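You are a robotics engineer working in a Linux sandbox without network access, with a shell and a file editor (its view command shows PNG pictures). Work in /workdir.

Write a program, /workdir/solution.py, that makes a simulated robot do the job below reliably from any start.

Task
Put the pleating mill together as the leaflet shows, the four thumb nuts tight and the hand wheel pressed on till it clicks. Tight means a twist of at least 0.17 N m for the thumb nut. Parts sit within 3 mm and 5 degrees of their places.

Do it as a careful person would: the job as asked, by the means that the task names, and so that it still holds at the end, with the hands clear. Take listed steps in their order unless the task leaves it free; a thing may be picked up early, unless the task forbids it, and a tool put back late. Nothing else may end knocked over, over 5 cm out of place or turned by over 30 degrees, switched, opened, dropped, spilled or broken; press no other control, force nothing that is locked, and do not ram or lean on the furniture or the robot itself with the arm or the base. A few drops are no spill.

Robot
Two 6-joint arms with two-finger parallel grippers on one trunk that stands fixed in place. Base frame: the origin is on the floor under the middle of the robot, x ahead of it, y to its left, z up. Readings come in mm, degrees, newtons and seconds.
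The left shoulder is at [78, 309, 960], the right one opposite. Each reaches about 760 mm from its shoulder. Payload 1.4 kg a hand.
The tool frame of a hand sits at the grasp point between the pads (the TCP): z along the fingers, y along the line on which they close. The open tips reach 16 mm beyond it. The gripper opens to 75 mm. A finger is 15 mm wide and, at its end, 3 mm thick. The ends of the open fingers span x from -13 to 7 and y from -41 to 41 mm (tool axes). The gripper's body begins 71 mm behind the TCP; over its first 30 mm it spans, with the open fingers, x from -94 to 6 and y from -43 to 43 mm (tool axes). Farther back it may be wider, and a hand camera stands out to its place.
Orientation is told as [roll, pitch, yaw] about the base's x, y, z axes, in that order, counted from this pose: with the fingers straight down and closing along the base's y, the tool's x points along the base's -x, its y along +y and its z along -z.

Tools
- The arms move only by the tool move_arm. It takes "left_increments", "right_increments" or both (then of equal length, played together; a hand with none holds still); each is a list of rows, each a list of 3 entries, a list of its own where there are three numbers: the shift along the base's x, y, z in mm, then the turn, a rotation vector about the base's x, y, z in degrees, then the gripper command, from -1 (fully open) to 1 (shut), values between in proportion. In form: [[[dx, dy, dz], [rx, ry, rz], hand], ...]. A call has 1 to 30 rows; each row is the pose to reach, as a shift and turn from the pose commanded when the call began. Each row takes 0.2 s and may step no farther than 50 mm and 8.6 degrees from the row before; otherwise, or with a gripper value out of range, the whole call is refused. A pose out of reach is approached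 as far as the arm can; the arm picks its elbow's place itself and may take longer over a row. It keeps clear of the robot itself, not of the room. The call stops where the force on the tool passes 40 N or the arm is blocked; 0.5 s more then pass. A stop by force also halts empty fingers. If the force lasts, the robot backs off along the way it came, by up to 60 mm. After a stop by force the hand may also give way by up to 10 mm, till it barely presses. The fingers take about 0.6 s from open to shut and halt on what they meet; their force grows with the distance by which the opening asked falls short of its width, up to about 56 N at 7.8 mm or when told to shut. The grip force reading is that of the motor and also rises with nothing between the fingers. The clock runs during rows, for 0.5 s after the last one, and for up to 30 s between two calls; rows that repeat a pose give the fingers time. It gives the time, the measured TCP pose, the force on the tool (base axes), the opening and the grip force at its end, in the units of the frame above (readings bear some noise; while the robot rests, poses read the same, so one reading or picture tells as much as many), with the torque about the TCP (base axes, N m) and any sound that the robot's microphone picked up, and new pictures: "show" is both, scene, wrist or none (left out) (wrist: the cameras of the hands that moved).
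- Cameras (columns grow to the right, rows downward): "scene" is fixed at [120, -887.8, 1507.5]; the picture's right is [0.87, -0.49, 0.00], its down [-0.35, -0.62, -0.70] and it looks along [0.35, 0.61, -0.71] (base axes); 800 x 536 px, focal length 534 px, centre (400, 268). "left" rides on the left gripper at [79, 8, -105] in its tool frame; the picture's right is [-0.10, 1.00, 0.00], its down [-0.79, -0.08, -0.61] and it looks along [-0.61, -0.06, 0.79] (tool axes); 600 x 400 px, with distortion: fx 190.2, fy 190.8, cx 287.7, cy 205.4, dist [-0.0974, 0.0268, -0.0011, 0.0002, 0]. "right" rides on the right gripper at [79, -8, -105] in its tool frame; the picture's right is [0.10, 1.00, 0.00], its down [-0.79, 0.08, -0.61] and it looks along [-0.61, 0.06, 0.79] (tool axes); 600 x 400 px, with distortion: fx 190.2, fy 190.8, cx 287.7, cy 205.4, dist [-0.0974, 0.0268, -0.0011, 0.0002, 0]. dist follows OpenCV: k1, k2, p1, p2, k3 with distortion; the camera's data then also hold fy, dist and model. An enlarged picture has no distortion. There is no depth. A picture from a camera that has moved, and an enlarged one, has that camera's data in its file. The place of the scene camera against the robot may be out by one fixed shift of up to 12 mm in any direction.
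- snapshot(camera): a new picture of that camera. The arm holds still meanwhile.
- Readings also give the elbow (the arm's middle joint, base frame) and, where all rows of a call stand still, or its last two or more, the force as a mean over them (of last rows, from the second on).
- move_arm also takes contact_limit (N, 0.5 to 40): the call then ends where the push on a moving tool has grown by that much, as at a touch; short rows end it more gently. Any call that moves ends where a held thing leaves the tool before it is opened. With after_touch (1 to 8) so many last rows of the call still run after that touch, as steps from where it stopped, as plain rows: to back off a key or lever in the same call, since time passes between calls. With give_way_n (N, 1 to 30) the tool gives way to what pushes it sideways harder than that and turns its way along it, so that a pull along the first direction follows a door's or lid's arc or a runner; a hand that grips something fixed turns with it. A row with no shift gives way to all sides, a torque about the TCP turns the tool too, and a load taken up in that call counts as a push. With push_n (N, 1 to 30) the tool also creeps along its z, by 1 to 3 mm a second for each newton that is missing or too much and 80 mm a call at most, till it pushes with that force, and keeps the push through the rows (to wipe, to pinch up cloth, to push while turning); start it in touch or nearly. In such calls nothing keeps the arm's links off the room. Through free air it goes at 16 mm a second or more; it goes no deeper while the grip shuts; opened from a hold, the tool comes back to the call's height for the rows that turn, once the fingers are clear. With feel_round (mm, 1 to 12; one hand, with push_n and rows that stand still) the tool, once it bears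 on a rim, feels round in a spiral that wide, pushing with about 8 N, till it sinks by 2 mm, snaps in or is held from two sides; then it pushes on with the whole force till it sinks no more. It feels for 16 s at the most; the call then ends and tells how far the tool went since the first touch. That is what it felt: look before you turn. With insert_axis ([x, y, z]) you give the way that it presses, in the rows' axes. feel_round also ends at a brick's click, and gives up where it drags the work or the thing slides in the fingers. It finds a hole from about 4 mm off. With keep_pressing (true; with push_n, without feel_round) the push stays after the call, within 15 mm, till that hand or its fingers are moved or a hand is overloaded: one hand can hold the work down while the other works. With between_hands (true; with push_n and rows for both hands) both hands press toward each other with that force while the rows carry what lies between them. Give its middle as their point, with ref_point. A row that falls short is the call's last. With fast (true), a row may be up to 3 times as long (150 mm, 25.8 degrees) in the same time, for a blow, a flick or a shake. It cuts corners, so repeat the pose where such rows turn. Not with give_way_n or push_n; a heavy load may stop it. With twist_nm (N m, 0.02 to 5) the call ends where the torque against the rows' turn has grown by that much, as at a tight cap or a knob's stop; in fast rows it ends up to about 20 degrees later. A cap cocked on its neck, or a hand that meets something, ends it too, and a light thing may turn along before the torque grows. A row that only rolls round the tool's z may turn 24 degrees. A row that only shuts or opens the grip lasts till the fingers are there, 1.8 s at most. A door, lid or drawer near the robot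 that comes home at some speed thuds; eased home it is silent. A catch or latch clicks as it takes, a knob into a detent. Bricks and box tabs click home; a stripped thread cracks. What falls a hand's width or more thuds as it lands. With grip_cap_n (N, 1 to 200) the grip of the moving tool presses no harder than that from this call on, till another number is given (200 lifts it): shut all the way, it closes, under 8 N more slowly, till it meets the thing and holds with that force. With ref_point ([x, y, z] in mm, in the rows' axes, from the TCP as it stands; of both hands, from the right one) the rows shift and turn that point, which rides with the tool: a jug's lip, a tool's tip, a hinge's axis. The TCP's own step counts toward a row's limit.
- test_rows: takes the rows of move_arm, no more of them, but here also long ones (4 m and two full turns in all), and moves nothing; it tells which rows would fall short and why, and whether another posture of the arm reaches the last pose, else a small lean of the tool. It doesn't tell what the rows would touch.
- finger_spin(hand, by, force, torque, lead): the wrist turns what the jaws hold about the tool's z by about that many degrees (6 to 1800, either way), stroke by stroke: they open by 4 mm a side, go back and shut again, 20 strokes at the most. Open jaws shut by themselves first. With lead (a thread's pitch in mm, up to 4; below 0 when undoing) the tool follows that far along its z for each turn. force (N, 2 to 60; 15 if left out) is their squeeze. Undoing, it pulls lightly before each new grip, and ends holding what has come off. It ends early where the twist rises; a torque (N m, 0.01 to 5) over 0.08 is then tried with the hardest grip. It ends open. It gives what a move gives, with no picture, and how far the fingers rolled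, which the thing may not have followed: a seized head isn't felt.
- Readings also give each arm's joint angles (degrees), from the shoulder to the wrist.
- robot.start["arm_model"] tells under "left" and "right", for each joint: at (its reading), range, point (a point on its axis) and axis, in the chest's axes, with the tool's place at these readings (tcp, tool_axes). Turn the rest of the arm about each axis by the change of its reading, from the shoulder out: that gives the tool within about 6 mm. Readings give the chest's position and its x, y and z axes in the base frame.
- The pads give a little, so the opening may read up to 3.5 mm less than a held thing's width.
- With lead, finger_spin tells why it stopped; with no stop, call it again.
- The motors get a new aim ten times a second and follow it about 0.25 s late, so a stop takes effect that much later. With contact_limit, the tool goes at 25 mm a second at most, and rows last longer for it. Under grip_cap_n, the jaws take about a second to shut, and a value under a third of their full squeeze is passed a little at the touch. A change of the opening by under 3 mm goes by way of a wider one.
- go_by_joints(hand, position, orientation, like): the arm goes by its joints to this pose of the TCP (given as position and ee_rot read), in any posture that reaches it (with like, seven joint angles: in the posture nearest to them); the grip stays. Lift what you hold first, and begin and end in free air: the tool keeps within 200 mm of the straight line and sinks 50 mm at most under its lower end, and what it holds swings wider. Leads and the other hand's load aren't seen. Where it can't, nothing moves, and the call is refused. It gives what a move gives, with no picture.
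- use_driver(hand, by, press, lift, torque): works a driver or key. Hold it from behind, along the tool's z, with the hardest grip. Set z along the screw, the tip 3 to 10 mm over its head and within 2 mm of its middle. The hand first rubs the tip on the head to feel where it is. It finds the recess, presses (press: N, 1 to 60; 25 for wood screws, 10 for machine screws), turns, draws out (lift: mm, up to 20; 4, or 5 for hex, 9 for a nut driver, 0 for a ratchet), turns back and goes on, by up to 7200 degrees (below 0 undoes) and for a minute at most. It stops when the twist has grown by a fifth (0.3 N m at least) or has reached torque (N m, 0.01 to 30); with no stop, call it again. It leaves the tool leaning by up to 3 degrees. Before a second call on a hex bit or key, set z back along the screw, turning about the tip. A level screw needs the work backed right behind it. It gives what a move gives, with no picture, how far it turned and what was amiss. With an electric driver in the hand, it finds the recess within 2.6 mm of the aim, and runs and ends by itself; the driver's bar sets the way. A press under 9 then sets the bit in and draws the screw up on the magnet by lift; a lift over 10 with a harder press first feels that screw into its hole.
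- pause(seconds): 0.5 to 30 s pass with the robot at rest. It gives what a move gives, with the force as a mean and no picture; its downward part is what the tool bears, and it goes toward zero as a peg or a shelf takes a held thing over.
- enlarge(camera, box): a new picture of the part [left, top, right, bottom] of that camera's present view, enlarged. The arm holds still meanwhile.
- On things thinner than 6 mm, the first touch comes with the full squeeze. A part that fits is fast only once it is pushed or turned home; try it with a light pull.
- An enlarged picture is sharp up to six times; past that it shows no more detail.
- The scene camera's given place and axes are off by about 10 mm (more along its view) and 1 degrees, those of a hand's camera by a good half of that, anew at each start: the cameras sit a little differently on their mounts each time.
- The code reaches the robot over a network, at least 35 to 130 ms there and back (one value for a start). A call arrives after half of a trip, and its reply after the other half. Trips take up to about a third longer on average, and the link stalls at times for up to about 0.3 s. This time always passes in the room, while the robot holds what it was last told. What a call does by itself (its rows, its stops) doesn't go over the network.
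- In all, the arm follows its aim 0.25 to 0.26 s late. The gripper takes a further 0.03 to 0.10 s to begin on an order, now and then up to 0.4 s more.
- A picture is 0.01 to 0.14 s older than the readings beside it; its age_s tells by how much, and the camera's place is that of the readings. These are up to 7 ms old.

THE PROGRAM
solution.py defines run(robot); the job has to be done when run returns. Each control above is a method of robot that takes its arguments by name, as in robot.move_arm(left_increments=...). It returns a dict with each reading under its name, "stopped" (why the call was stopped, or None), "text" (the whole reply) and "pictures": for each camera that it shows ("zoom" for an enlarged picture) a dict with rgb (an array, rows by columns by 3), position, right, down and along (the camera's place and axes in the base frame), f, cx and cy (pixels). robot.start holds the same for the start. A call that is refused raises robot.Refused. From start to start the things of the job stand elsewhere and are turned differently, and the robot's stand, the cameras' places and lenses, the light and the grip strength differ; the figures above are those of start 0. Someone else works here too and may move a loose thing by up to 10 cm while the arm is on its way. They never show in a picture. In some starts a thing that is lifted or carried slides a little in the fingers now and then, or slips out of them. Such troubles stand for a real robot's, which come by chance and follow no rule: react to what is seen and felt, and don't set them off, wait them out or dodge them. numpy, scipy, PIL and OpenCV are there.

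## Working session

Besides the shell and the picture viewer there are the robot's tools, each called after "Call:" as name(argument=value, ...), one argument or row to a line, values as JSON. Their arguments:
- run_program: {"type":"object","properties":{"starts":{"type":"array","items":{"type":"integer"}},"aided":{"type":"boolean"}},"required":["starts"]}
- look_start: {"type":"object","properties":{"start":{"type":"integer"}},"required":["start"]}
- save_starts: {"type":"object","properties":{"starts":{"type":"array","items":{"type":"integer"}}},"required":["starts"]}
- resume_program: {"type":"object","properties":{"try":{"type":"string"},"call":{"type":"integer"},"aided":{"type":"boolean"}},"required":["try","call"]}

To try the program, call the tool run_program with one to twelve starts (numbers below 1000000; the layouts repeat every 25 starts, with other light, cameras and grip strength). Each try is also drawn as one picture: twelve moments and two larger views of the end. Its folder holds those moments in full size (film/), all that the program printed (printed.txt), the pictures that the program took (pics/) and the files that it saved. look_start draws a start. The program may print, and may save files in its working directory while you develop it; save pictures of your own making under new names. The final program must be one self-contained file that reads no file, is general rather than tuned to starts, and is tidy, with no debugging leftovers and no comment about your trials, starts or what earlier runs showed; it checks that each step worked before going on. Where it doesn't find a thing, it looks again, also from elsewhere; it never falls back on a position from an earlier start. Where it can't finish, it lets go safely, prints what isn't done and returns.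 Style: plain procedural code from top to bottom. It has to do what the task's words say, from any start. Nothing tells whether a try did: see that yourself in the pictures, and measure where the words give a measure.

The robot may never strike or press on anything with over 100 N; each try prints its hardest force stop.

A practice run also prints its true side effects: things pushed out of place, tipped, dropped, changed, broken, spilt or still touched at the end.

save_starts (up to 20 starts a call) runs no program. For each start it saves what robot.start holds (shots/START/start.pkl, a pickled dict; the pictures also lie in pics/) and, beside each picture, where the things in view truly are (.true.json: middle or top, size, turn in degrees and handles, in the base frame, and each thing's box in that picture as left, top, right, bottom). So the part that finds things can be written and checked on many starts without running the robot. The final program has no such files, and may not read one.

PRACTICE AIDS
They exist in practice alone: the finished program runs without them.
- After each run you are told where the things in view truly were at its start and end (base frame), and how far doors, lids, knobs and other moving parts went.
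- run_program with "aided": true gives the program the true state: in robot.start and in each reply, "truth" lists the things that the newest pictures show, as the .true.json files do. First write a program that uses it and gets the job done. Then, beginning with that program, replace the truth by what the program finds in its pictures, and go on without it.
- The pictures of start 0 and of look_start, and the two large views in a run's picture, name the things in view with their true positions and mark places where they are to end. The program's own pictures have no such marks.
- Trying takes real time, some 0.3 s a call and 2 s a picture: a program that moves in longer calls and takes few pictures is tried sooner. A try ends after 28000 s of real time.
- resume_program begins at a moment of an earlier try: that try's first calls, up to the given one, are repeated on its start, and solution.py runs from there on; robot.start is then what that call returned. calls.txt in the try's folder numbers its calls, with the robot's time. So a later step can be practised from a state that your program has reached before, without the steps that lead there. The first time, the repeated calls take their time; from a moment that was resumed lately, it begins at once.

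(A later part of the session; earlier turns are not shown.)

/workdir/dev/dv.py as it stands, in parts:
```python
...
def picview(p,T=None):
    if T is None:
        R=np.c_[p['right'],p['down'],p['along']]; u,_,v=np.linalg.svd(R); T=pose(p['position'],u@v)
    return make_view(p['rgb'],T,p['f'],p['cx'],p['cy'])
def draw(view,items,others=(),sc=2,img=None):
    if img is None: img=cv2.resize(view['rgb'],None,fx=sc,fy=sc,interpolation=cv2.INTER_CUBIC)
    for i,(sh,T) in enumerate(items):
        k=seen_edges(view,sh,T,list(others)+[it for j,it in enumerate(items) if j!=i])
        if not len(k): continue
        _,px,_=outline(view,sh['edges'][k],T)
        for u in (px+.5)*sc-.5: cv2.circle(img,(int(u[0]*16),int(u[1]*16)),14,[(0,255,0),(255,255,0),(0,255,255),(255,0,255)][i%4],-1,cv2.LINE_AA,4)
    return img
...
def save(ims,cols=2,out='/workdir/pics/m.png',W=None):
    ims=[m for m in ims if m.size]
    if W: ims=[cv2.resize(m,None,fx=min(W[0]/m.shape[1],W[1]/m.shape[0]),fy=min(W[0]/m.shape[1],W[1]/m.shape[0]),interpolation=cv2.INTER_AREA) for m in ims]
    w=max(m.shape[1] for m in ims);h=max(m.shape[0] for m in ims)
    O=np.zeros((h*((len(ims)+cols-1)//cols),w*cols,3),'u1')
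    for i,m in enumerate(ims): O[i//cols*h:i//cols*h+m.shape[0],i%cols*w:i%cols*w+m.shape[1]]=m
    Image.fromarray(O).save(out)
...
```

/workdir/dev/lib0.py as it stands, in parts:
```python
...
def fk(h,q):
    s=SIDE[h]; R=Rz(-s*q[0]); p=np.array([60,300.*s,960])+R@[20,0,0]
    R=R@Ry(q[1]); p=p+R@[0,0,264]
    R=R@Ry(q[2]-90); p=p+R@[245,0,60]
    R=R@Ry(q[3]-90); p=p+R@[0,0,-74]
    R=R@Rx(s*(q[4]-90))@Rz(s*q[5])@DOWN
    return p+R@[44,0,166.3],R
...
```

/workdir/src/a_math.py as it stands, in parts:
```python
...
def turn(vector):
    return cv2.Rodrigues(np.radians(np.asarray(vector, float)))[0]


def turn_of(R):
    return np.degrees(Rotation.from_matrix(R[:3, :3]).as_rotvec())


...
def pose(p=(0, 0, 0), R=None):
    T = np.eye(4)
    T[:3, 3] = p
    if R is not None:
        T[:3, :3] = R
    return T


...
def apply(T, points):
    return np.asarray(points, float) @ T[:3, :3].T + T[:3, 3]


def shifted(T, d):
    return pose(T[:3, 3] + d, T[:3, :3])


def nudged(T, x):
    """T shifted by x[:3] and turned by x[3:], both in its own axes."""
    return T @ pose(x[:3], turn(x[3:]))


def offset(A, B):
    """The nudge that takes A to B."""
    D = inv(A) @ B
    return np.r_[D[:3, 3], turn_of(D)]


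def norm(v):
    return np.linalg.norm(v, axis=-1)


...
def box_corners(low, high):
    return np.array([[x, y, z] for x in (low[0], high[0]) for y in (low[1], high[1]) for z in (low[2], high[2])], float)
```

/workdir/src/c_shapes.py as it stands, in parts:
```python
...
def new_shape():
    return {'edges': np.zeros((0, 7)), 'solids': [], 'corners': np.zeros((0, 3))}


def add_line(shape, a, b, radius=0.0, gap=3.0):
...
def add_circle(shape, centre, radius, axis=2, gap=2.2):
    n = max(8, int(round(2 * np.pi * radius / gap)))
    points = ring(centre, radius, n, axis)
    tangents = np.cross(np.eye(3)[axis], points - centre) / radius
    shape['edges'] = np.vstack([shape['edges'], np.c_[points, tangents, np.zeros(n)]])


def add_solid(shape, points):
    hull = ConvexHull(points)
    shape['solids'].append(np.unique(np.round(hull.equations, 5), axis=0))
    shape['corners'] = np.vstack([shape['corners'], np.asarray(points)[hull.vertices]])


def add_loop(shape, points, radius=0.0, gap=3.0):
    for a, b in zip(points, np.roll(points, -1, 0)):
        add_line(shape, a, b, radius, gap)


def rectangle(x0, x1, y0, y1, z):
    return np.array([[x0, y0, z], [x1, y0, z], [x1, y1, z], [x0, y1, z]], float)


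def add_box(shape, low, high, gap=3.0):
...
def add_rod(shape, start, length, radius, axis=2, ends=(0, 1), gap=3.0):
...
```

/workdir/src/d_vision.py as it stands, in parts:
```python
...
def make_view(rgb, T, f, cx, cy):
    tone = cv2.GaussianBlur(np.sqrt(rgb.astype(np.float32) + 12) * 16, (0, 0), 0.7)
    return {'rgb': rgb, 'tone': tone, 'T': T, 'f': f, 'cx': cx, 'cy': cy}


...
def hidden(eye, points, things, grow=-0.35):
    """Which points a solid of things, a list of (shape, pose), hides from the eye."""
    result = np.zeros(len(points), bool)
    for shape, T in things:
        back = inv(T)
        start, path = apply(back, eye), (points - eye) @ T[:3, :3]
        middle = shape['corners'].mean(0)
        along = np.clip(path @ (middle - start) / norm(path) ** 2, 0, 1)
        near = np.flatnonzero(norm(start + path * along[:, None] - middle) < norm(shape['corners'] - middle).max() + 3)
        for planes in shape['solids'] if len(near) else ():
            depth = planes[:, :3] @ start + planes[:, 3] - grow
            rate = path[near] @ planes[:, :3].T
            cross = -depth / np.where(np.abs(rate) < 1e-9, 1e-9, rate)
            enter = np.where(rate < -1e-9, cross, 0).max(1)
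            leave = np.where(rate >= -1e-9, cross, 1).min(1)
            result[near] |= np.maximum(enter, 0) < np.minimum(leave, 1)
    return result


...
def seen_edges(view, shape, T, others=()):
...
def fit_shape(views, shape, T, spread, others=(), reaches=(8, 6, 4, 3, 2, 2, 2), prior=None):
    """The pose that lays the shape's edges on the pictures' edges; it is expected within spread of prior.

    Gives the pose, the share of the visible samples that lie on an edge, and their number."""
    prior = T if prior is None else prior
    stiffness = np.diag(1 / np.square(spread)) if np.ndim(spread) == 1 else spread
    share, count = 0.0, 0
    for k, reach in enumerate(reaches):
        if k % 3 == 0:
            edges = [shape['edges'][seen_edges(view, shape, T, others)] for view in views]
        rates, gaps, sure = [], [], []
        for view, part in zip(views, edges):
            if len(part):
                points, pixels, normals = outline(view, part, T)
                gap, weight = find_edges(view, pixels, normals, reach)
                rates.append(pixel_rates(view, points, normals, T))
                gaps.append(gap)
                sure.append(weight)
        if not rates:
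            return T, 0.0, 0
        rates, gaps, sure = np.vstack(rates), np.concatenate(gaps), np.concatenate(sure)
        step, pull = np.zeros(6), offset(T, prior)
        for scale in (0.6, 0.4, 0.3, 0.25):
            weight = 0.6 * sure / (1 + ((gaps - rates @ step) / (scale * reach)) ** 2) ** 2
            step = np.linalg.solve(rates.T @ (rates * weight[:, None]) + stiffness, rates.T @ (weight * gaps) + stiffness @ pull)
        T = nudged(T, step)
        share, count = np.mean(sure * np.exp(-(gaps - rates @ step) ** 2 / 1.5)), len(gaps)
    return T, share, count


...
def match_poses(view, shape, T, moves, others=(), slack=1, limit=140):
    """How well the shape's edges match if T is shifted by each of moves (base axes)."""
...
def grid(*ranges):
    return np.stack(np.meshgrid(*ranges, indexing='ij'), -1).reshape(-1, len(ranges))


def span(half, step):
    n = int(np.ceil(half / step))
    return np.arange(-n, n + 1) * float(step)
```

View /workdir/pics/m.png

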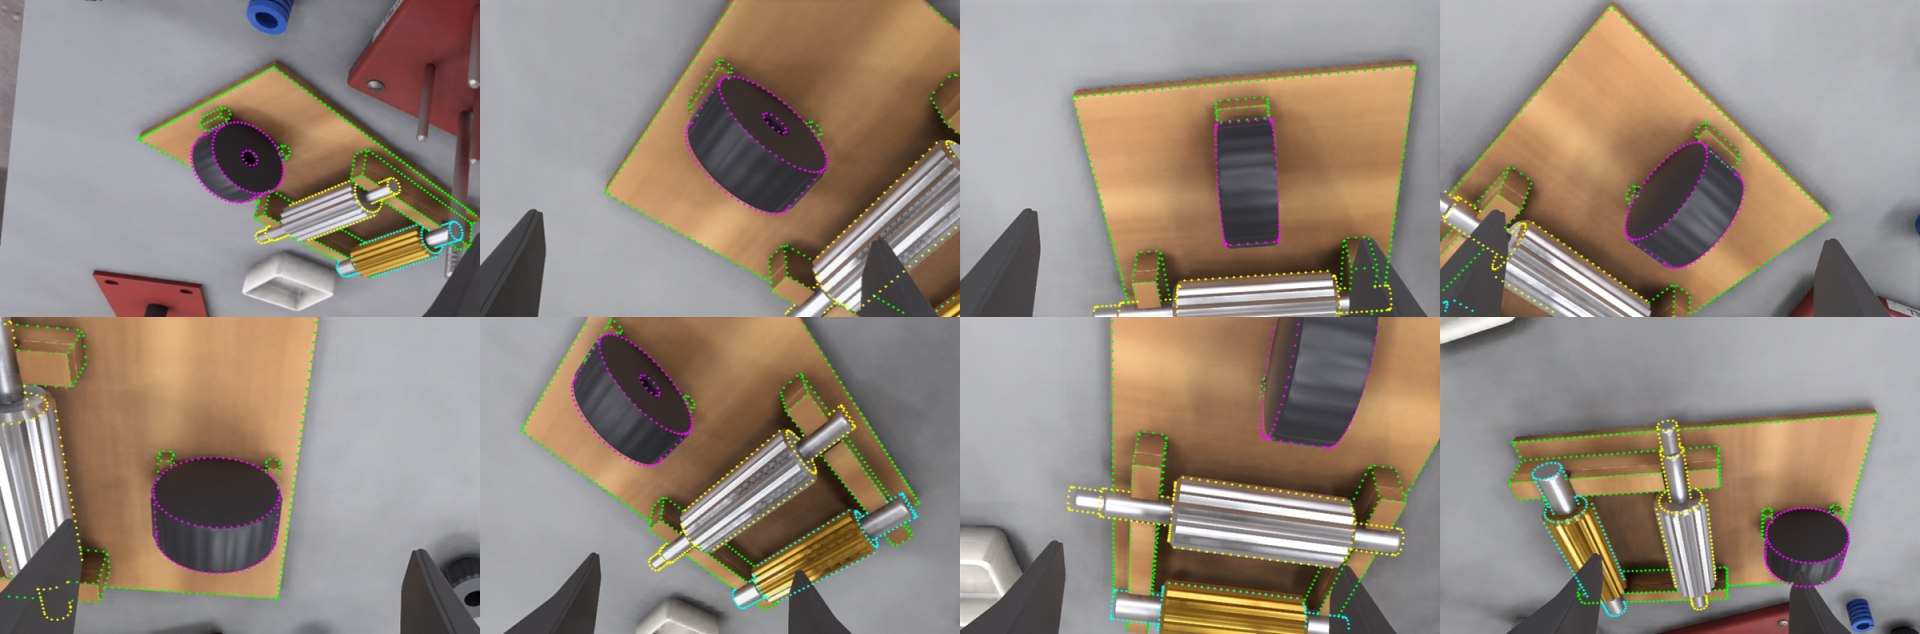

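```bash
cd /workdir; python - <<'E'
import json
for t in json.load(open('shots/0/pics/000_scene.true.json'))['things']: print({k:v for k,v in t.items() if k!='box'})
E
cat > src/b_arms.py <<'E'
# ---------------------------------------------------------------- the arms
# The readings come from the motors. The true joint angles differ from them by an offset and by a sag
# under gravity, which are found from pictures; all poses below are true ones unless they are called read.

HANDS = ('right', 'left')
SIDE = {'left': 1, 'right': -1}
LIMITS = np.array([[-148, 173], [-88, 118], [2, 175], [-88, 88], [2, 178], [-118, 118]], float)
DOWN = np.diag([-1.0, 1.0, -1.0])
WRIST_TO_TCP = np.array([44, 0, 166.3])
UPPER_ARM, FOREARM, FOREARM_BEND = 264.0, np.hypot(245, 60), np.degrees(np.arctan2(60, 245))
FRICTION_LAG = np.array([0.11, 0.27, 0.12, 0.17, 0.1, 0.1])
FULL_OPENING = 75.0

job = {}
arms = {}


def tool_turn(yaw, tilt, lean=0.0):
    """Fingers down, then tilted forward about the line on which they close, leaned along it, and yawed."""
    return rz(yaw) @ rx(lean) @ ry(-tilt) @ DOWN


def arm_axis(hand):
    return np.array([60.0, 300.0 * SIDE[hand], 960.0])


def bearing(hand, p):
    d = np.asarray(p)[:2] - arm_axis(hand)[:2]
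    return np.degrees(np.arctan2(d[1], d[0]))


def chain(hand, q):
    """The tool's pose at these joint angles, and the moments of the arm's weight about joints 2 to 5."""
    s, first = SIDE[hand], rz(-SIDE[hand] * q[0])
    shoulder = arm_axis(hand) + 20 * first[:, 0]
    elbow = shoulder + first @ ry(q[1]) @ [0, 0, UPPER_ARM]
    knuckle = elbow + first @ ry(q[1] + q[2] - 90) @ [245, 0, 60]
    link = first @ ry(q[1] + q[2] + q[3] - 180)
    wrist = knuckle - 74 * link[:, 2]
    R = link @ rx(s * (q[4] - 90)) @ rz(s * q[5]) @ DOWN
    points, masses = np.array([shoulder, elbow, knuckle, wrist, wrist + 60 * R[:, 2]]), np.array([0, 1.15, 0.7, 0.5, 0.8])
    levers = [masses[k + 1:] @ (points[k + 1:] - points[k]) for k in range(4)]
    axes = [first[:, 1]] * 3 + [s * link[:, 0]]
    moments = [(lever[0] * axis[1] - lever[1] * axis[0]) / 100 for lever, axis in zip(levers, axes)]
    return pose(wrist + R @ WRIST_TO_TCP, R), np.array([0] + moments + [0])


def joints_for(hand, T):
    """The joint angles for one pose or a stack of them, and by how much the arm could stretch farther."""
    s, R = SIDE[hand], T[..., :3, :3]
    wrist = T[..., :3, 3] - R @ WRIST_TO_TCP - arm_axis(hand)
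    yaw = np.arctan2(wrist[..., 1], wrist[..., 0])
    c, n, M = np.cos(yaw)[..., None], np.sin(yaw)[..., None], R @ DOWN
    ahead, aside, up = c * M[..., 0, :] + n * M[..., 1, :], c * M[..., 1, :] - n * M[..., 0, :], M[..., 2, :]
    pitch = np.arctan2(ahead[..., 2], up[..., 2])
    out, high = norm(wrist[..., :2]) - 20 + 74 * np.sin(pitch), wrist[..., 2] + 74 * np.cos(pitch)
    stretch = np.hypot(out, high)
    fold = np.arccos(np.clip((stretch ** 2 - UPPER_ARM ** 2 - FOREARM ** 2) / (2 * UPPER_ARM * FOREARM), -1, 1))
    rise = np.arctan2(out, high) - np.arctan2(FOREARM * np.sin(fold), UPPER_ARM + FOREARM * np.cos(fold))
    angles = [-s * yaw, rise, fold, pitch - rise - fold, -s * np.arcsin(np.clip(aside[..., 2], -1, 1)),
              s * np.arctan2(aside[..., 0], aside[..., 1])]
    q = np.degrees(np.stack(angles, -1)) + [0, 0, FOREARM_BEND, 180 - FOREARM_BEND, 90, 0]
    return q, UPPER_ARM + FOREARM - stretch


def bent(hand, q, errors=None):
    """The true joint angles where the motors read q."""
    errors = arms[hand]['errors'] if errors is None else errors
    return q + errors[:6] + np.r_[0, errors[6:10], 0] * chain(hand, q)[1]


def motor_joints(hand, T):
    q = joints_for(hand, T)[0]
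    return 2 * q - bent(hand, 2 * q - bent(hand, q))


def room_to_move(hand, T):
    """At least 0 where the arm reaches the pose or poses T with something to spare."""
    q, slack = joints_for(hand, T)
    q = q - arms[hand]['errors'][:6]
    spare = np.minimum(q - LIMITS[:, 0], LIMITS[:, 1] - q).min(-1) - 4
    return np.minimum(np.minimum(spare, slack - 4), q[..., 2] - FOREARM_BEND - 12)


def read_pose(hand, reply):
    turned = Rotation.from_euler('xyz', reply[hand + '_ee_rot'], degrees=True).as_matrix()
    return pose(reply[hand + '_position'], turned @ DOWN)


def read_joints(hand):
    return joints_for(hand, read_pose(hand, job['reply']))[0]


def tool_pose(hand):
    return chain(hand, bent(hand, read_joints(hand)))[0]


def opening_of(hand):
    return job['reply'][hand + '_grip_width']


def take_stock(hand):
    """Count the next rows from where the arm has come to rest."""
    arm = arms[hand]
    arm['joints'] = read_joints(hand)
    arm['aim'] = chain(hand, arm['joints'] + FRICTION_LAG * arm['lag'])[0]


def start_arms(robot):
    job.update(robot=robot, reply=robot.start)
    for hand in HANDS:
        arms[hand] = {'errors': np.zeros(16), 'lag': np.zeros(6), 'opening': FULL_OPENING, 'held': None}
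        take_stock(hand)


def between(A, B, share):
    """A pose on the way from A to B; the wrist goes straight, which keeps it within reach."""
    R = turn(turn_of(B[:3, :3] @ A[:3, :3].T) * share) @ A[:3, :3]
    a, b = apply(A, -WRIST_TO_TCP), apply(B, -WRIST_TO_TCP)
    return pose(a + (b - a) * share + R @ WRIST_TO_TCP, R)


def by_joints(hand, A, B, share):
    a, b = joints_for(hand, A)[0], joints_for(hand, B)[0]
    return chain(hand, a + (b - a) * share)[0]


def distance(A, B):
    return norm(A[:3, 3] - B[:3, 3]), norm(turn_of(A[:3, :3] @ B[:3, :3].T))


def steps_along(hand, poses, step, swing=7.0):
    """The poses after the first, with so many put between them that no step is too long."""
    result = []
    for A, B in zip(poses[:-1], poses[1:]):
        wide = max(distance(A, B)[1], abs(joints_for(hand, A)[0][5] - joints_for(hand, B)[0][5])) > 120
        count = 1
        while True:
            leg = [by_joints(hand, A, B, k / count) if wide else between(A, B, k / count) for k in range(count + 1)]
            longest = np.max([distance(a, b) for a, b in zip(leg[:-1], leg[1:])], 0) / [step, swing]
            if longest.max() <= 1.001 or count > 200:
                break
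            count = max(count + 1, int(count * longest.max()), 8 * wide)
        result += leg[1:]
    return result


def send(hand, rows, **options):
    reply = job['robot'].move_arm(**{hand + '_increments': rows}, show='none', **options)
    job['reply'] = reply
    return reply


def grip_value(opening):
    return float(np.clip(1 - 2 * opening / FULL_OPENING, -1, 1))


def move(hand, poses, step=42.0, swing=7.0, rest=0, opening=None, pressing=False, **options):
    """Takes the tool through the poses; gives the reason if it was stopped.

    Each joint is told to go farther than it should by what friction holds it back. With pressing, the tool
    may be held up by what it touches, and the next move starts from what it was told, not from where it is."""
    arm = arms[hand]
    arm['opening'] = arm['opening'] if opening is None else opening
    path = steps_along(hand, [chain(hand, bent(hand, arm['joints']))[0]] + list(poses), step, swing)
    path += path[-1:] * rest
    for first in range(0, len(path), 30):
        rows, start = [], arm['aim']
        for T in path[first:first + 30]:
            q = motor_joints(hand, T)
            arm['lag'] = np.clip(arm['lag'] + (q - arm['joints']) / 0.04, -1, 1)
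            arm['joints'], arm['aim'] = q, chain(hand, q + FRICTION_LAG * arm['lag'])[0]
            shift, swung = arm['aim'][:3, 3] - start[:3, 3], turn_of(arm['aim'][:3, :3] @ start[:3, :3].T)
            rows.append([shift.tolist(), swung.tolist(), grip_value(arm['opening'])])
        stopped = send(hand, rows, **options)['stopped']
        if stopped:
            take_stock(hand)
            return stopped
    if not pressing:
        take_stock(hand)
    return None


def set_opening(hand, opening, **options):
    arms[hand]['opening'] = opening
    return send(hand, [[[0, 0, 0], [0, 0, 0], grip_value(opening)]], **options)['stopped']
E
cat > src/e_parts.py <<'E'
# ---------------------------------------------------------------- the parts and the hand
# The mill's frame lies on the base plate amid the four posts: x toward the tray, y to the left, z up.
# A part's frame lies in the middle of its underside (a roller's or the wheel's on its axis), turned as in the mill.

BASE_THICKNESS = 11.0
POST_TOP = 102.0
POSTS = [(26, 43), (26, -43), (-26, 43), (-26, -43)]


def base_shape():
    shape = new_shape()
    for z in (-2, -9):
        add_loop(shape, rectangle(-82, 82, -62, 62, z), 2.0, gap=6)
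    add_solid(shape, np.vstack([box_corners([a - 84, b - 64, c - 11], [84 - a, 64 - b, -c]) for a, b, c in 1.4 - 1.4 * np.eye(3)]))
    for x, y in POSTS:
        add_circle(shape, [73 * np.sign(x), 53 * np.sign(y), 0.5], 3.95)
        add_rod(shape, [x, y, 0], POST_TOP - 1.3, 4.0, ends=(), gap=4)
        add_circle(shape, [x, y, POST_TOP], 2.9)
        pin = [-44 + 14 * np.sign(x), 23 * np.sign(y)]
        add_rod(shape, pin + [0], 44.5, 2.5, ends=(), gap=4)
        add_circle(shape, pin + [45.7], 1.7)
    return shape


def drilled_shape(size, holes, radius):
    shape = new_shape()
    add_box(shape, [-size[0] / 2, -size[1] / 2, 0], [size[0] / 2, size[1] / 2, size[2]])
    for x, y in holes:
        for z in (0, size[2]):
            add_circle(shape, [x, y, z], radius)
    return shape


def cheek_shape():
    shape = new_shape()
    half = [(5.4, 18.7), (5.4, 45.5), (7.4, 45.5), (7.4, 55.5), (9.4, 58), (35, 58), (35, 0)]
    profile = np.array(half + [(-x, z) for x, z in half[::-1]])
    for y in (-9, 9):
        add_loop(shape, np.c_[profile[:, 0], np.full(len(profile), y), profile[:, 1]])
    for x, z in profile:
        add_line(shape, [x, -9, z], [x, 9, z])
    add_solid(shape, box_corners([-35, -9, 0], [35, 9, 18.7]))
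    for side in (-1, 1):
        add_solid(shape, box_corners([5.4 * side, -9, 0], [35 * side, 9, 45.5]))
        add_solid(shape, [[side * x, y, z] for x, z in half[3:] + [(7.4, 0)] for y in (-9, 9)])
        for z in (0, 58):
            add_circle(shape, [26 * side, 0, z], 4.5)
    return shape


def roller_shape(journals):
    shape = new_shape()
    add_rod(shape, [0, -31.6, 0], 63.2, 12.8, axis=1, ends=())
    for y in (-33, 33):
        add_circle(shape, [0, y, 0], 10.5, axis=1)
    for start, end, radius in journals:
        add_rod(shape, [0, start, 0], end - start, radius, axis=1, ends=(1,), gap=2)
    return shape


def rounded(a, b, radius, z):
    corners = [(a - radius, b - radius), (radius - a, b - radius), (radius - a, radius - b), (a - radius, radius - b)]
    return np.array([[x + radius * np.cos(t), y + radius * np.sin(t), z]
                     for k, (x, y) in enumerate(corners) for t in (k + np.linspace(0, 1, 4)) * np.pi / 2])


def tray_shape():
    shape = new_shape()
    top, bottom = rounded(25, 27.5, 4.5, 21.3), rounded(24.7, 27.2, 4.5, 0.7)
    for loop in (top, bottom, rounded(22.3, 24.8, 2.5, 21.3)):
        add_loop(shape, loop)
    add_solid(shape, np.vstack([top, bottom]))
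    for x, y in grid([-20.4, 20.4], [-22.9, 22.9]):
        add_line(shape, [x, y, 3], [x, y, 19], 4.5)
    return shape


def plate_shape():
    shape = drilled_shape((74, 108, 4.2), POSTS, 4.75)
    add_rod(shape, [0, 0, 4.2], 19.8, 7.6, gap=2)
    return shape


def spring_shape():
    shape = new_shape()
    add_rod(shape, [0, 0, 0], 20, 7.6, gap=1.5)
    for z in (0, 20):
        add_circle(shape, [0, 0, z], 4.35, gap=1.5)
    return shape


def nut_shape():
    shape = new_shape()
    add_rod(shape, [0, 0, 5], 11, 11.7, gap=1.5)
    add_rod(shape, [0, 0, 0], 5, 7.7, ends=(0,), gap=1.5)
    for z in (0, 16):
        add_circle(shape, [0, 0, z], 4.0, gap=1.5)
    return shape


def wheel_shape():
    shape = new_shape()
    add_rod(shape, [0, -9, 0], 18, 20.5, axis=1, gap=2)
    add_circle(shape, [0, 9, 0], 4.5, axis=1)
    return shape


def rack_shape():
    shape = new_shape()
    add_box(shape, [-86, -55.5, 0], [78, 55.5, 6], gap=4)
    for y in (-46.5, 37):
        add_box(shape, [-18, y, 6], [78, y + 9.5, 24], gap=4)
    for x in (-80, -44):
        add_solid(shape, box_corners([x, -8.5, 6], [x + 4.5, 8.5, 12]))
    return shape


FINGER_BACK = np.array([[-5.46, 0, 15.5], [-10.44, 0.13, 11], [-17.52, 0.11, 3], [-28.87, 0.81, -10], [-39.28, 1.52, -22], [-48.18, 2.12, -32]])
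FINGER_RIDGE = np.array([[6, 2.47, 15], [5.19, 5.81, 0], [4.14, 7.48, -7], [6.21, 10.67, -20], [6, 16.51, -33], [5.9, 21.29, -44]])
FINGER_CUTS = [(16, -5.5, 0, 2.4, 2.4), (-20, -37.5, 1.4, 7.5, 10.7), (-32, -48.5, 2.1, 9.5, 16), (-45, -65, 3, 11, 21.6),
               (-56, -101, 5, 14, 24.5), (-72, -103, 5, 15, 25)]


def finger_outline(opening):
    """The edges of both fingers that the hand's camera sees well, in the tool's frame."""
    shape = new_shape()
    for side in (-1, 1):
        for line in (FINGER_BACK, FINGER_RIDGE, np.array([[5, 0.4, 16], [5, 1.8, 16]])):
            points = (line + [0, opening / 2, 0]) * [1, side, 1]
            for a, b in zip(points[:-1], points[1:]):
                add_line(shape, a, b, gap=min(1.7, norm(b - a) / 3))
    return shape


def finger_shape(side):
    """One finger with its pad at y = 0; each cut gives z, the back edge's x, its inner and outer y, and the ridge's y."""
    shape = new_shape()
    cuts = [np.array([[6, 0, z], [x, inner, z], [x, outer, z], [6, ridge, z]]) * [1, side, 1] for z, x, inner, outer, ridge in FINGER_CUTS]
    add_loop(shape, cuts[0], gap=4)
    for lower, upper in zip(cuts[:-1], cuts[1:]):
        add_solid(shape, np.vstack([lower, upper]))
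        for a, b in zip(lower, upper):
            add_line(shape, a, b, gap=4)
    add_loop(shape, cuts[-1], gap=6)
    return shape


def palm_shape(hand):
    """The gripper's body, the wrist and the camera on its stalk."""
    shape, y = new_shape(), 8 * SIDE[hand]
    add_box(shape, [-94, -43, -92], [6, 43, -71], gap=7)
    add_rod(shape, [-44, 0, -200], 108, 32, gap=8)
    add_box(shape, [-15, y - 7, -134], [75, y + 7, -120], gap=7)
    add_box(shape, [72, y - 13, -138], [104, y + 13, -106], gap=7)
    return shape


SHAPES = {
    'base': base_shape(),
    'rack': rack_shape(),
    'cheek': cheek_shape(),
    'steel roller': roller_shape([(33, 53, 5.0), (-33, -57, 5.0), (-57, -68, 3.9)]),
    'brass roller': roller_shape([(33, 53, 6.5), (-33, -53, 6.5)]),
    'feed block': drilled_shape((55.6, 58, 36), grid([-14, 14], [-23, 23]), 3.0),
    'side guide': drilled_shape((46, 12, 16), [(-14, 0), (14, 0)], 3.0),
    'tray': tray_shape(),
    'pressure bar': drilled_shape((70, 18, 12), [(-26, 0), (26, 0)], 4.75),
    'spring': spring_shape(),
    'top plate': plate_shape(),
    'thumb nut': nut_shape(),
    'hand wheel': wheel_shape(),
}
FINGERS = {side: finger_shape(side) for side in (-1, 1)}
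PALMS = {hand: palm_shape(hand) for hand in HANDS}


def finger_things(T, opening):
    return [(FINGERS[side], T @ pose([0, side * opening / 2, 0])) for side in (-1, 1)]


def hand_things(hand, T, opening):
    return finger_things(T, opening) + [(PALMS[hand], T)]
E
cd dev; python - <<'E'
from dv import *
import lib0
arms['right']={'errors':np.zeros(16)};arms['left']={'errors':np.zeros(16)}
rng=np.random.default_rng(0)
for h in HANDS:
  for i in range(3):
    q=np.array([10,30,80,40,90,0.])+rng.uniform(-30,30,6); T,m=chain(h,q); p,R=lib0.fk(h,q)
    print(np.abs(T-pose(p,R)).max(),np.abs(joints_for(h,T)[0]-q).max(),m)
t=time.time(); [motor_joints('right',T) for i in range(100)]; print((time.time()-t)/100)
t=time.time(); [between(T,T,.3) for i in range(100)]; print((time.time()-t)/100)
print({k:(len(s['edges']),len(s['solids'])) for k,s in SHAPES.items()},len(FINGERS[1]['edges']),len(PALMS['left']['edges']))
E
```

```text
{'name': 'steel roller', 'centre': [501.0, -353.0, 743.0], 'size': [25.0, 25.0, 121.0], 'yaw': -16.0, 'tilt': 90, 'foot_top_z': [730.0, 756.0]}
{'name': 'brass roller', 'centre': [557.0, -366.0, 745.0], 'size': [25.0, 25.0, 106.0], 'yaw': -21.0, 'tilt': 90, 'foot_top_z': [732.0, 758.0]}
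{'name': 'slotted cheek', 'centre': [637.0, -11.0, 749.0], 'size': [18.0, 70.0, 58.0], 'yaw': -7.0, 'tilt': 0, 'foot_top_z': [720.0, 777.0]}
{'name': 'pressure bar', 'centre': [405.0, 146.0, 726.0], 'size': [18.0, 70.0, 12.0], 'yaw': -106.0, 'tilt': 0, 'foot_top_z': [720.0, 732.0]}
{'name': 'side guide', 'centre': [538.0, 26.0, 728.0], 'size': [12.0, 46.0, 16.0], 'yaw': 81.0, 'tilt': 0, 'foot_top_z': [720.0, 736.0]}
{'name': 'slotted cheek', 'centre': [667.0, -287.0, 749.0], 'size': [18.0, 70.0, 58.0], 'yaw': -125.0, 'tilt': 0, 'foot_top_z': [720.0, 777.0]}
{'name': 'pressure bar', 'centre': [534.0, 195.0, 726.0], 'size': [18.0, 70.0, 12.0], 'yaw': 101.0, 'tilt': 0, 'foot_top_z': [720.0, 732.0]}
{'name': 'side guide', 'centre': [496.0, -46.0, 728.0], 'size': [12.0, 46.0, 16.0], 'yaw': 127.0, 'tilt': 0, 'foot_top_z': [720.0, 736.0]}
{'name': 'feed block', 'centre': [630.0, 142.0, 738.0], 'size': [58.0, 56.0, 36.0], 'yaw': 72.0, 'tilt': 0, 'foot_top_z': [720.0, 756.0]}
{'name': 'catch tray', 'centre': [523.0, -493.0, 731.0], 'size': [55.0, 50.0, 22.0], 'yaw': 77.0, 'tilt': 0, 'foot_top_z': [720.0, 742.0]}
{'name': 'top plate', 'centre': [452.0, -626.0, 732.0], 'size': [108.0, 74.0, 25.0], 'yaw': -73.0, 'tilt': 0, 'foot_top_z': [720.0, 745.0]}
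{'name': 'die spring', 'centre': [386.0, 17.0, 730.0], 'size': [15.0, 15.0, 20.0], 'yaw': -152.0, 'tilt': 0, 'foot_top_z': [720.0, 740.0]}
{'name': 'die spring', 'centre': [403.0, 99.0, 730.0], 'size': [15.0, 15.0, 20.0], 'yaw': -146.0, 'tilt': 0, 'foot_top_z': [720.0, 740.0]}
{'name': 'die spring', 'centre': [427.0, -217.0, 730.0], 'size': [15.0, 15.0, 20.0], 'yaw': 162.0, 'tilt': 0, 'foot_top_z': [720.0, 740.0]}
{'name': 'die spring', 'centre': [453.0, 198.0, 730.0], 'size': [15.0, 15.0, 20.0], 'yaw': 54.0, 'tilt': 0, 'foot_top_z': [720.0, 740.0]}
{'name': 'hand wheel', 'centre': [445.0, -323.0, 747.0], 'size': [41.0, 41.0, 18.0], 'yaw': 91.0, 'tilt': 90, 'foot_top_z': [726.0, 767.0]}
4.547473508864641e-13 2.1316282072803006e-14 [0.   7.84 5.52 1.39 0.03 0.  ]
1.1368683772161603e-13 3.552713678800501e-14 [ 0.   10.1   4.35 -0.31 -0.15  0.  ]
1.4210854715202004e-14 1.4210854715202004e-14 [ 0.    6.55  6.26  1.26 -0.08  0.  ]
1.1368683772161603e-13 4.973799150320701e-14 [ 0.    9.5   5.94  1.43 -0.01  0.  ]
5.551115123125783e-17 1.4210854715202004e-14 [ 0.    7.13  3.88 -0.53 -0.09  0.  ]
1.1368683772161603e-13 8.526512829121202e-14 [ 0.    8.99  5.69  1.02 -0.01  0.  ]
0.0007338690757751465
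0.00023287773132324219
{'base': (780, 9), 'rack': (524, 5), 'cheek': (358, 5), 'steel roller': (197, 4), 'brass roller': (180, 3), 'feed block': (272, 1), 'side guide': (132, 1), 'tray': (246, 1), 'pressure bar': (188, 1), 'spring': (106, 1), 'top plate': (424, 2), 'thumb nut': (142, 2), 'hand wheel': (149, 1)} 163 450
```

```bash
cd /workdir; cat > src/f_calibration.py <<'E'
# ---------------------------------------------------------------- pictures and calibration

def picture_pose(picture):
    u, _, v = np.linalg.svd(np.c_[picture['right'], picture['down'], picture['along']])
    return pose(picture['position'], u @ v)


def camera_pose(hand, T):
    """Where the hand's camera is when its tool is at T."""
    return nudged(T, arms[hand]['errors'][10:]) @ inv(read_pose(hand, job['robot'].start)) @ picture_pose(job['robot'].start['pictures'][hand])


def refresh(view):
    """Places a view by the present calibration."""
    hand = view['by']
    tool = chain(hand, bent(hand, view['joints']))[0]
    view.update(tool=tool, T=nudged(tool, arms[hand]['errors'][10:]) @ view['mount'], hand=finger_things(tool, view['opening']))
    view['hand'].append((GRIPPER_BODY, tool))
    return view


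def enlarged(hand, box):
    reply = job['robot'].enlarge(camera=hand, box=[int(round(edge)) for edge in box])
    job['reply'] = reply if hand + '_position' in reply else job['reply']
    picture = reply['pictures']['zoom']
    view = make_view(picture['rgb'], None, picture['f'], picture['cx'], picture['cy'])
    view.update(by=hand, joints=read_joints(hand), opening=opening_of(hand), mount=inv(read_pose(hand, job['reply'])) @ picture_pose(picture))
    return refresh(view)


def look(hand, points, margin=6):
    """An enlarged picture from the hand's camera that shows these points."""
    lens = job['robot'].start['pictures'][hand]
    c = apply(inv(camera_pose(hand, tool_pose(hand))), points)
    xy = np.clip(c[:, :2] / np.maximum(c[:, 2:], 5), -1.6, 1.6)
    r2 = np.sum(xy ** 2, 1, keepdims=True)
    pixels = xy * (1 + lens['dist'][0] * r2 + lens['dist'][1] * r2 ** 2) * lens['f'] + [lens['cx'], lens['cy']]
    size = np.array(lens['rgb'].shape[1::-1], float)
    width = np.clip(np.max((np.ptp(pixels, axis=0) + 2 * margin) * size[0] / size), size[0] / 6, size[0] * 0.7)
    half = size * width / size[0] / 2
    middle = np.clip((pixels.min(0) + pixels.max(0)) / 2, half, size - half)
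    return enlarged(hand, np.r_[middle - half, middle + half])


def fit_camera_mount(views):
    """How the camera sits against its given place, from pictures of the fingers at several openings."""
    views = [dict(view, T=view['mount'], hand=[]) for view in views]
    shapes = [finger_outline(view['opening']) for view in views]
    T = np.eye(4)
    for reach, step, slack in ((13, 1.3, 3), (3, 0.5, 1)):
        moves = grid(*[span(reach, step)] * 3)
        scores = sum(match_poses(view, shape, T, moves, slack=slack, limit=50) for view, shape in zip(views, shapes))
        T = shifted(T, moves[scores.argmax()])
    T, share, _ = fit_shape(views, shapes, T, [8, 8, 8, 0.7, 0.7, 0.7], reaches=(6, 5, 5, 4, 4, 3, 3, 2.5, 2, 2, 2))
    return offset(T, np.eye(4)), share
E
python - <<'E'
import re
p='src/d_vision.py'; s=open(p).read()
s=s.replace("""    prior = T if prior is None else prior
    stiffness""","""    prior = T if prior is None else prior
    shapes = shape if isinstance(shape, list) else [shape] * len(views)
    stiffness""")
s=s.replace("edges = [shape['edges'][seen_edges(view, shape, T, others)] for view in views]","edges = [one['edges'][seen_edges(view, one, T, others)] for view, one in zip(views, shapes)]")
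s=s.replace("""    for shape, T in things:
        back = inv(T)""","""    for shape, T in things:
        if not shape['solids']:
            continue
        back = inv(T)""")
open(p,'w').write(s)
p='src/e_parts.py'; s=open(p).read()
s=s.replace("PALMS = {hand","GRIPPER_BODY = drilled_shape((100, 86, 25), [], 0)\nPALMS = {hand")
open(p,'w').write(s)
E
sed -i "s/^GRIPPER_BODY = .*/GRIPPER_BODY = block_shape([-94, -43, -92], [6, 43, -67])/" src/e_parts.py
python - <<'E'
p='/workdir/src/e_parts.py'; s=open(p).read()
s=s.replace("""def drilled_shape(size, holes, radius):
    shape = new_shape()
    add_box(shape, [-size[0] / 2, -size[1] / 2, 0], [size[0] / 2, size[1] / 2, size[2]])
""","""def block_shape(low, high, gap=3.0):
    shape = new_shape()
    add_box(shape, low, high, gap)
    return shape


def drilled_shape(size, holes, radius):
    shape = block_shape([-size[0] / 2, -size[1] / 2, 0], [size[0] / 2, size[1] / 2, size[2]])
""")
open(p,'w').write(s)
E
cd dev; cat > t_fingers.py <<'E'
from dv import *
ims=[]
for s in range(12):
    log,trk=pickle.load(open(f'../runs/006_start{s}/log.pkl','rb'))
    for h in HANDS:
        vs=[]
        for l in log:
            if l['tag']=='fingers' and l['cam']==h:
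                v=picview(l['pic']); v['mount']=inv(read_pose(h,l['r']))@v['T']; v['opening']=l['r'][h+'_grip_width']; vs.append(v)
        t=time.time(); x,sh=fit_camera_mount(vs)
        y=[fit_camera_mount([vs[a],vs[b]])[0]-x for a,b in ((0,2),(0,1))]
        print(s,h,x,'%.2f'%sh,[v['opening'] for v in vs],*y,'%.1f'%(time.time()-t))
        if s in (0,9,4):
            v=vs[2 if h=='left' else 0]; v['T']=nudged(np.eye(4),x)@v['mount']; ims.append(draw(v,[(finger_outline(v['opening']),np.eye(4))],sc=1))
save(ims,3)
E
python t_fingers.py
```

```text
0 right [ 0.39  1.4   4.91  0.51 -0.27  0.35] 0.61 [75.2, 56.1, 23.0] [-0.46 -0.02  1.58 -0.49  0.02 -0.71] [-0.21 -0.43  0.36 -0.4  -0.11 -0.82] 3.4
0 left [ 4.53 -5.67 -1.37  0.47 -0.31  0.64] 0.69 [74.8, 55.8, 23.0] [-0.25 -0.04  0.15 -0.12  0.15  0.13] [-0.07  0.24  1.06  0.06  0.3   0.18] 3.7
1 right [-2.12 -1.47  4.81  0.16 -0.26  1.23] 0.74 [74.7, 56.0, 22.9] [ 0.12 -0.09 -0.03 -0.32 -0.   -0.2 ] [ 0.57  0.27 -1.14 -0.3   0.09 -0.04] 3.1
1 left [-2.13  2.84 -0.36  0.15 -0.31  0.37] 0.57 [75.0, 56.1, 23.0] [-0.03  0.07  0.17  0.2  -0.15  0.13] [ 0.33 -0.69  0.21 -0.9  -0.43 -1.15] 3.1
2 right [ 0.56 -0.71 -4.22 -0.1  -0.02 -0.17] 0.85 [74.9, 55.8, 22.8] [-0.   -0.03 -0.05  0.03  0.04  0.02] [ 0.12  0.24 -0.02  0.24 -0.08  0.32] 3.8
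2 left [-1.62 -4.83 -3.6   0.82 -0.45  0.68] 0.55 [75.2, 55.7, 23.0] [ 0.01 -0.    0.02 -0.    0.02 -0.  ] [ 1.14  0.21 -2.8  -0.56  0.63 -0.64] 3.2
3 right [ 2.38  2.46 -2.69  0.87 -0.38 -0.24] 0.83 [75.1, 56.1, 23.0] [-0.09 -0.08  0.07 -0.17  0.12 -0.06] [ 0.16  0.21 -0.13  0.01  0.17  0.22] 3.5
3 left [-0.06  0.26  4.45  0.49 -0.28  0.04] 0.70 [74.9, 56.2, 23.0] [-0.41 -0.16  0.24 -0.14  0.22 -0.05] [-0.4   0.04  0.43  0.39  0.04  0.41] 3.1
4 right [ 0.13  5.18  2.23  0.59 -0.18  0.42] 0.59 [75.0, 55.9, 22.9] [-0.  0.  0. -0. -0. -0.] [ 1.68  0.64 -3.99 -0.51  0.8  -0.31] 3.5
4 left [-5.1  -2.9  -0.43  0.1  -0.3  -0.33] 0.73 [75.2, 55.9, 22.8] [ 0.5  -0.01 -1.1   0.18 -0.02  0.49] [ 0.47  0.31 -1.27  0.5  -0.09  1.  ] 3.4
5 right [ 4.21  2.78  2.7   0.53 -0.33  0.36] 0.76 [74.9, 56.1, 23.0] [-0.12 -0.01  0.29  0.14  0.04  0.25] [-0.    0.15  0.34  0.16  0.17  0.41] 3.4
5 left [ 0.84 -2.07  6.55 -0.12 -0.37  0.08] 0.82 [75.0, 55.9, 22.8] [ 0.04 -0.05 -0.06  0.   -0.02  0.02] [ 0.01  0.14 -0.18  0.23  0.01  0.36] 3.2
6 right [ 2.57 -2.81 -3.62 -0.3  -0.16 -0.21] 0.78 [75.1, 56.0, 22.9] [ 0.01 -0.06  0.1   0.02  0.12 -0.  ] [-0.02  0.26 -0.01  0.25  0.08  0.34] 3.4
6 left [  9.91   4.89 -13.97   0.56  -0.27  -0.2 ] 0.66 [75.0, 56.0, 23.3] [ 0.05 -0.24 -0.43 -0.34  0.18 -0.28] [ 0.63 -0.46 -0.15 -0.66  0.   -0.05] 3.2
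7 right [ 4.61  7.02 -0.55 -0.3  -0.48 -0.6 ] 0.66 [75.1, 55.7, 23.0] [ 0.42 -0.29 -0.11 -0.19  0.02 -0.46] [ 0.21 -0.   -0.63 -0.14 -0.09 -0.17] 3.2
7 left [-0.92 -2.88 -2.43  0.63 -0.44 -0.02] 0.54 [75.0, 55.9, 23.1] [0.01 0.   0.   0.   0.01 0.01] [ 1.81  1.25 -3.99  0.64  0.69  0.05] 3.1
8 right [4.05 1.62 0.37 0.22 0.2  0.58] 0.80 [75.0, 56.0, 22.9] [-0.05  0.01 -0.02 -0.07  0.   -0.01] [ 0.13 -0.42 -0.07 -0.58 -0.06 -0.58] 3.1
8 left [-1.35  0.12  2.47 -0.3  -0.4  -0.53] 0.52 [74.8, 56.0, 22.9] [-0.01  0.02  0.14 -0.04  0.07 -0.03] [-0.13  1.58  0.27  0.54  0.35  2.02] 3.2
9 right [ 5.06  1.56 -2.15 -0.04 -0.42  0.01] 0.47 [75.0, 56.1, 23.0] [-0.06 -0.    0.16 -0.03 -0.1   0.03] [ 0.44  1.53 -0.81  0.21 -0.05  1.37] 3.1
9 left [ 2.67 -2.46 -9.32 -0.48 -1.2  -0.97] 0.69 [75.0, 55.8, 23.4] [-0.08  0.93  0.08  0.66  0.2   1.21] [-0.01  0.06 -0.06  0.1   0.05  0.08] 3.1
10 right [-9.91  5.46 -2.07  0.15 -0.79  0.19] 0.62 [75.0, 55.7, 23.0] [-0.58 -0.04  1.3   0.08  0.05  0.56] [-0.08  0.2   0.01  0.2  -0.07  0.44] 3.1
10 left [-4.13 -1.52  0.83  0.78 -0.2   0.48] 0.71 [75.2, 55.9, 23.1] [-0.04  0.06  0.17  0.38 -0.43 -0.01] [ 0.11 -0.57  0.3  -0.7  -0.4  -1.07] 3.1
11 right [ 9.79 -1.77 -8.   -0.86 -0.41 -1.46] 0.53 [75.0, 55.9, 22.9] [-0.04 -0.13  0.03  0.17 -0.05 -0.01] [ 0.21  1.48 -1.61  0.94  0.03  1.82] 3.1
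11 left [-1.85 -3.5  -1.89 -0.19 -0.41 -0.99] 0.58 [75.0, 56.1, 23.1] [ 0.02 -0.04 -0.01  0.03 -0.    0.01] [0.28 0.96 0.37 0.63 0.12 1.29] 3.0
```

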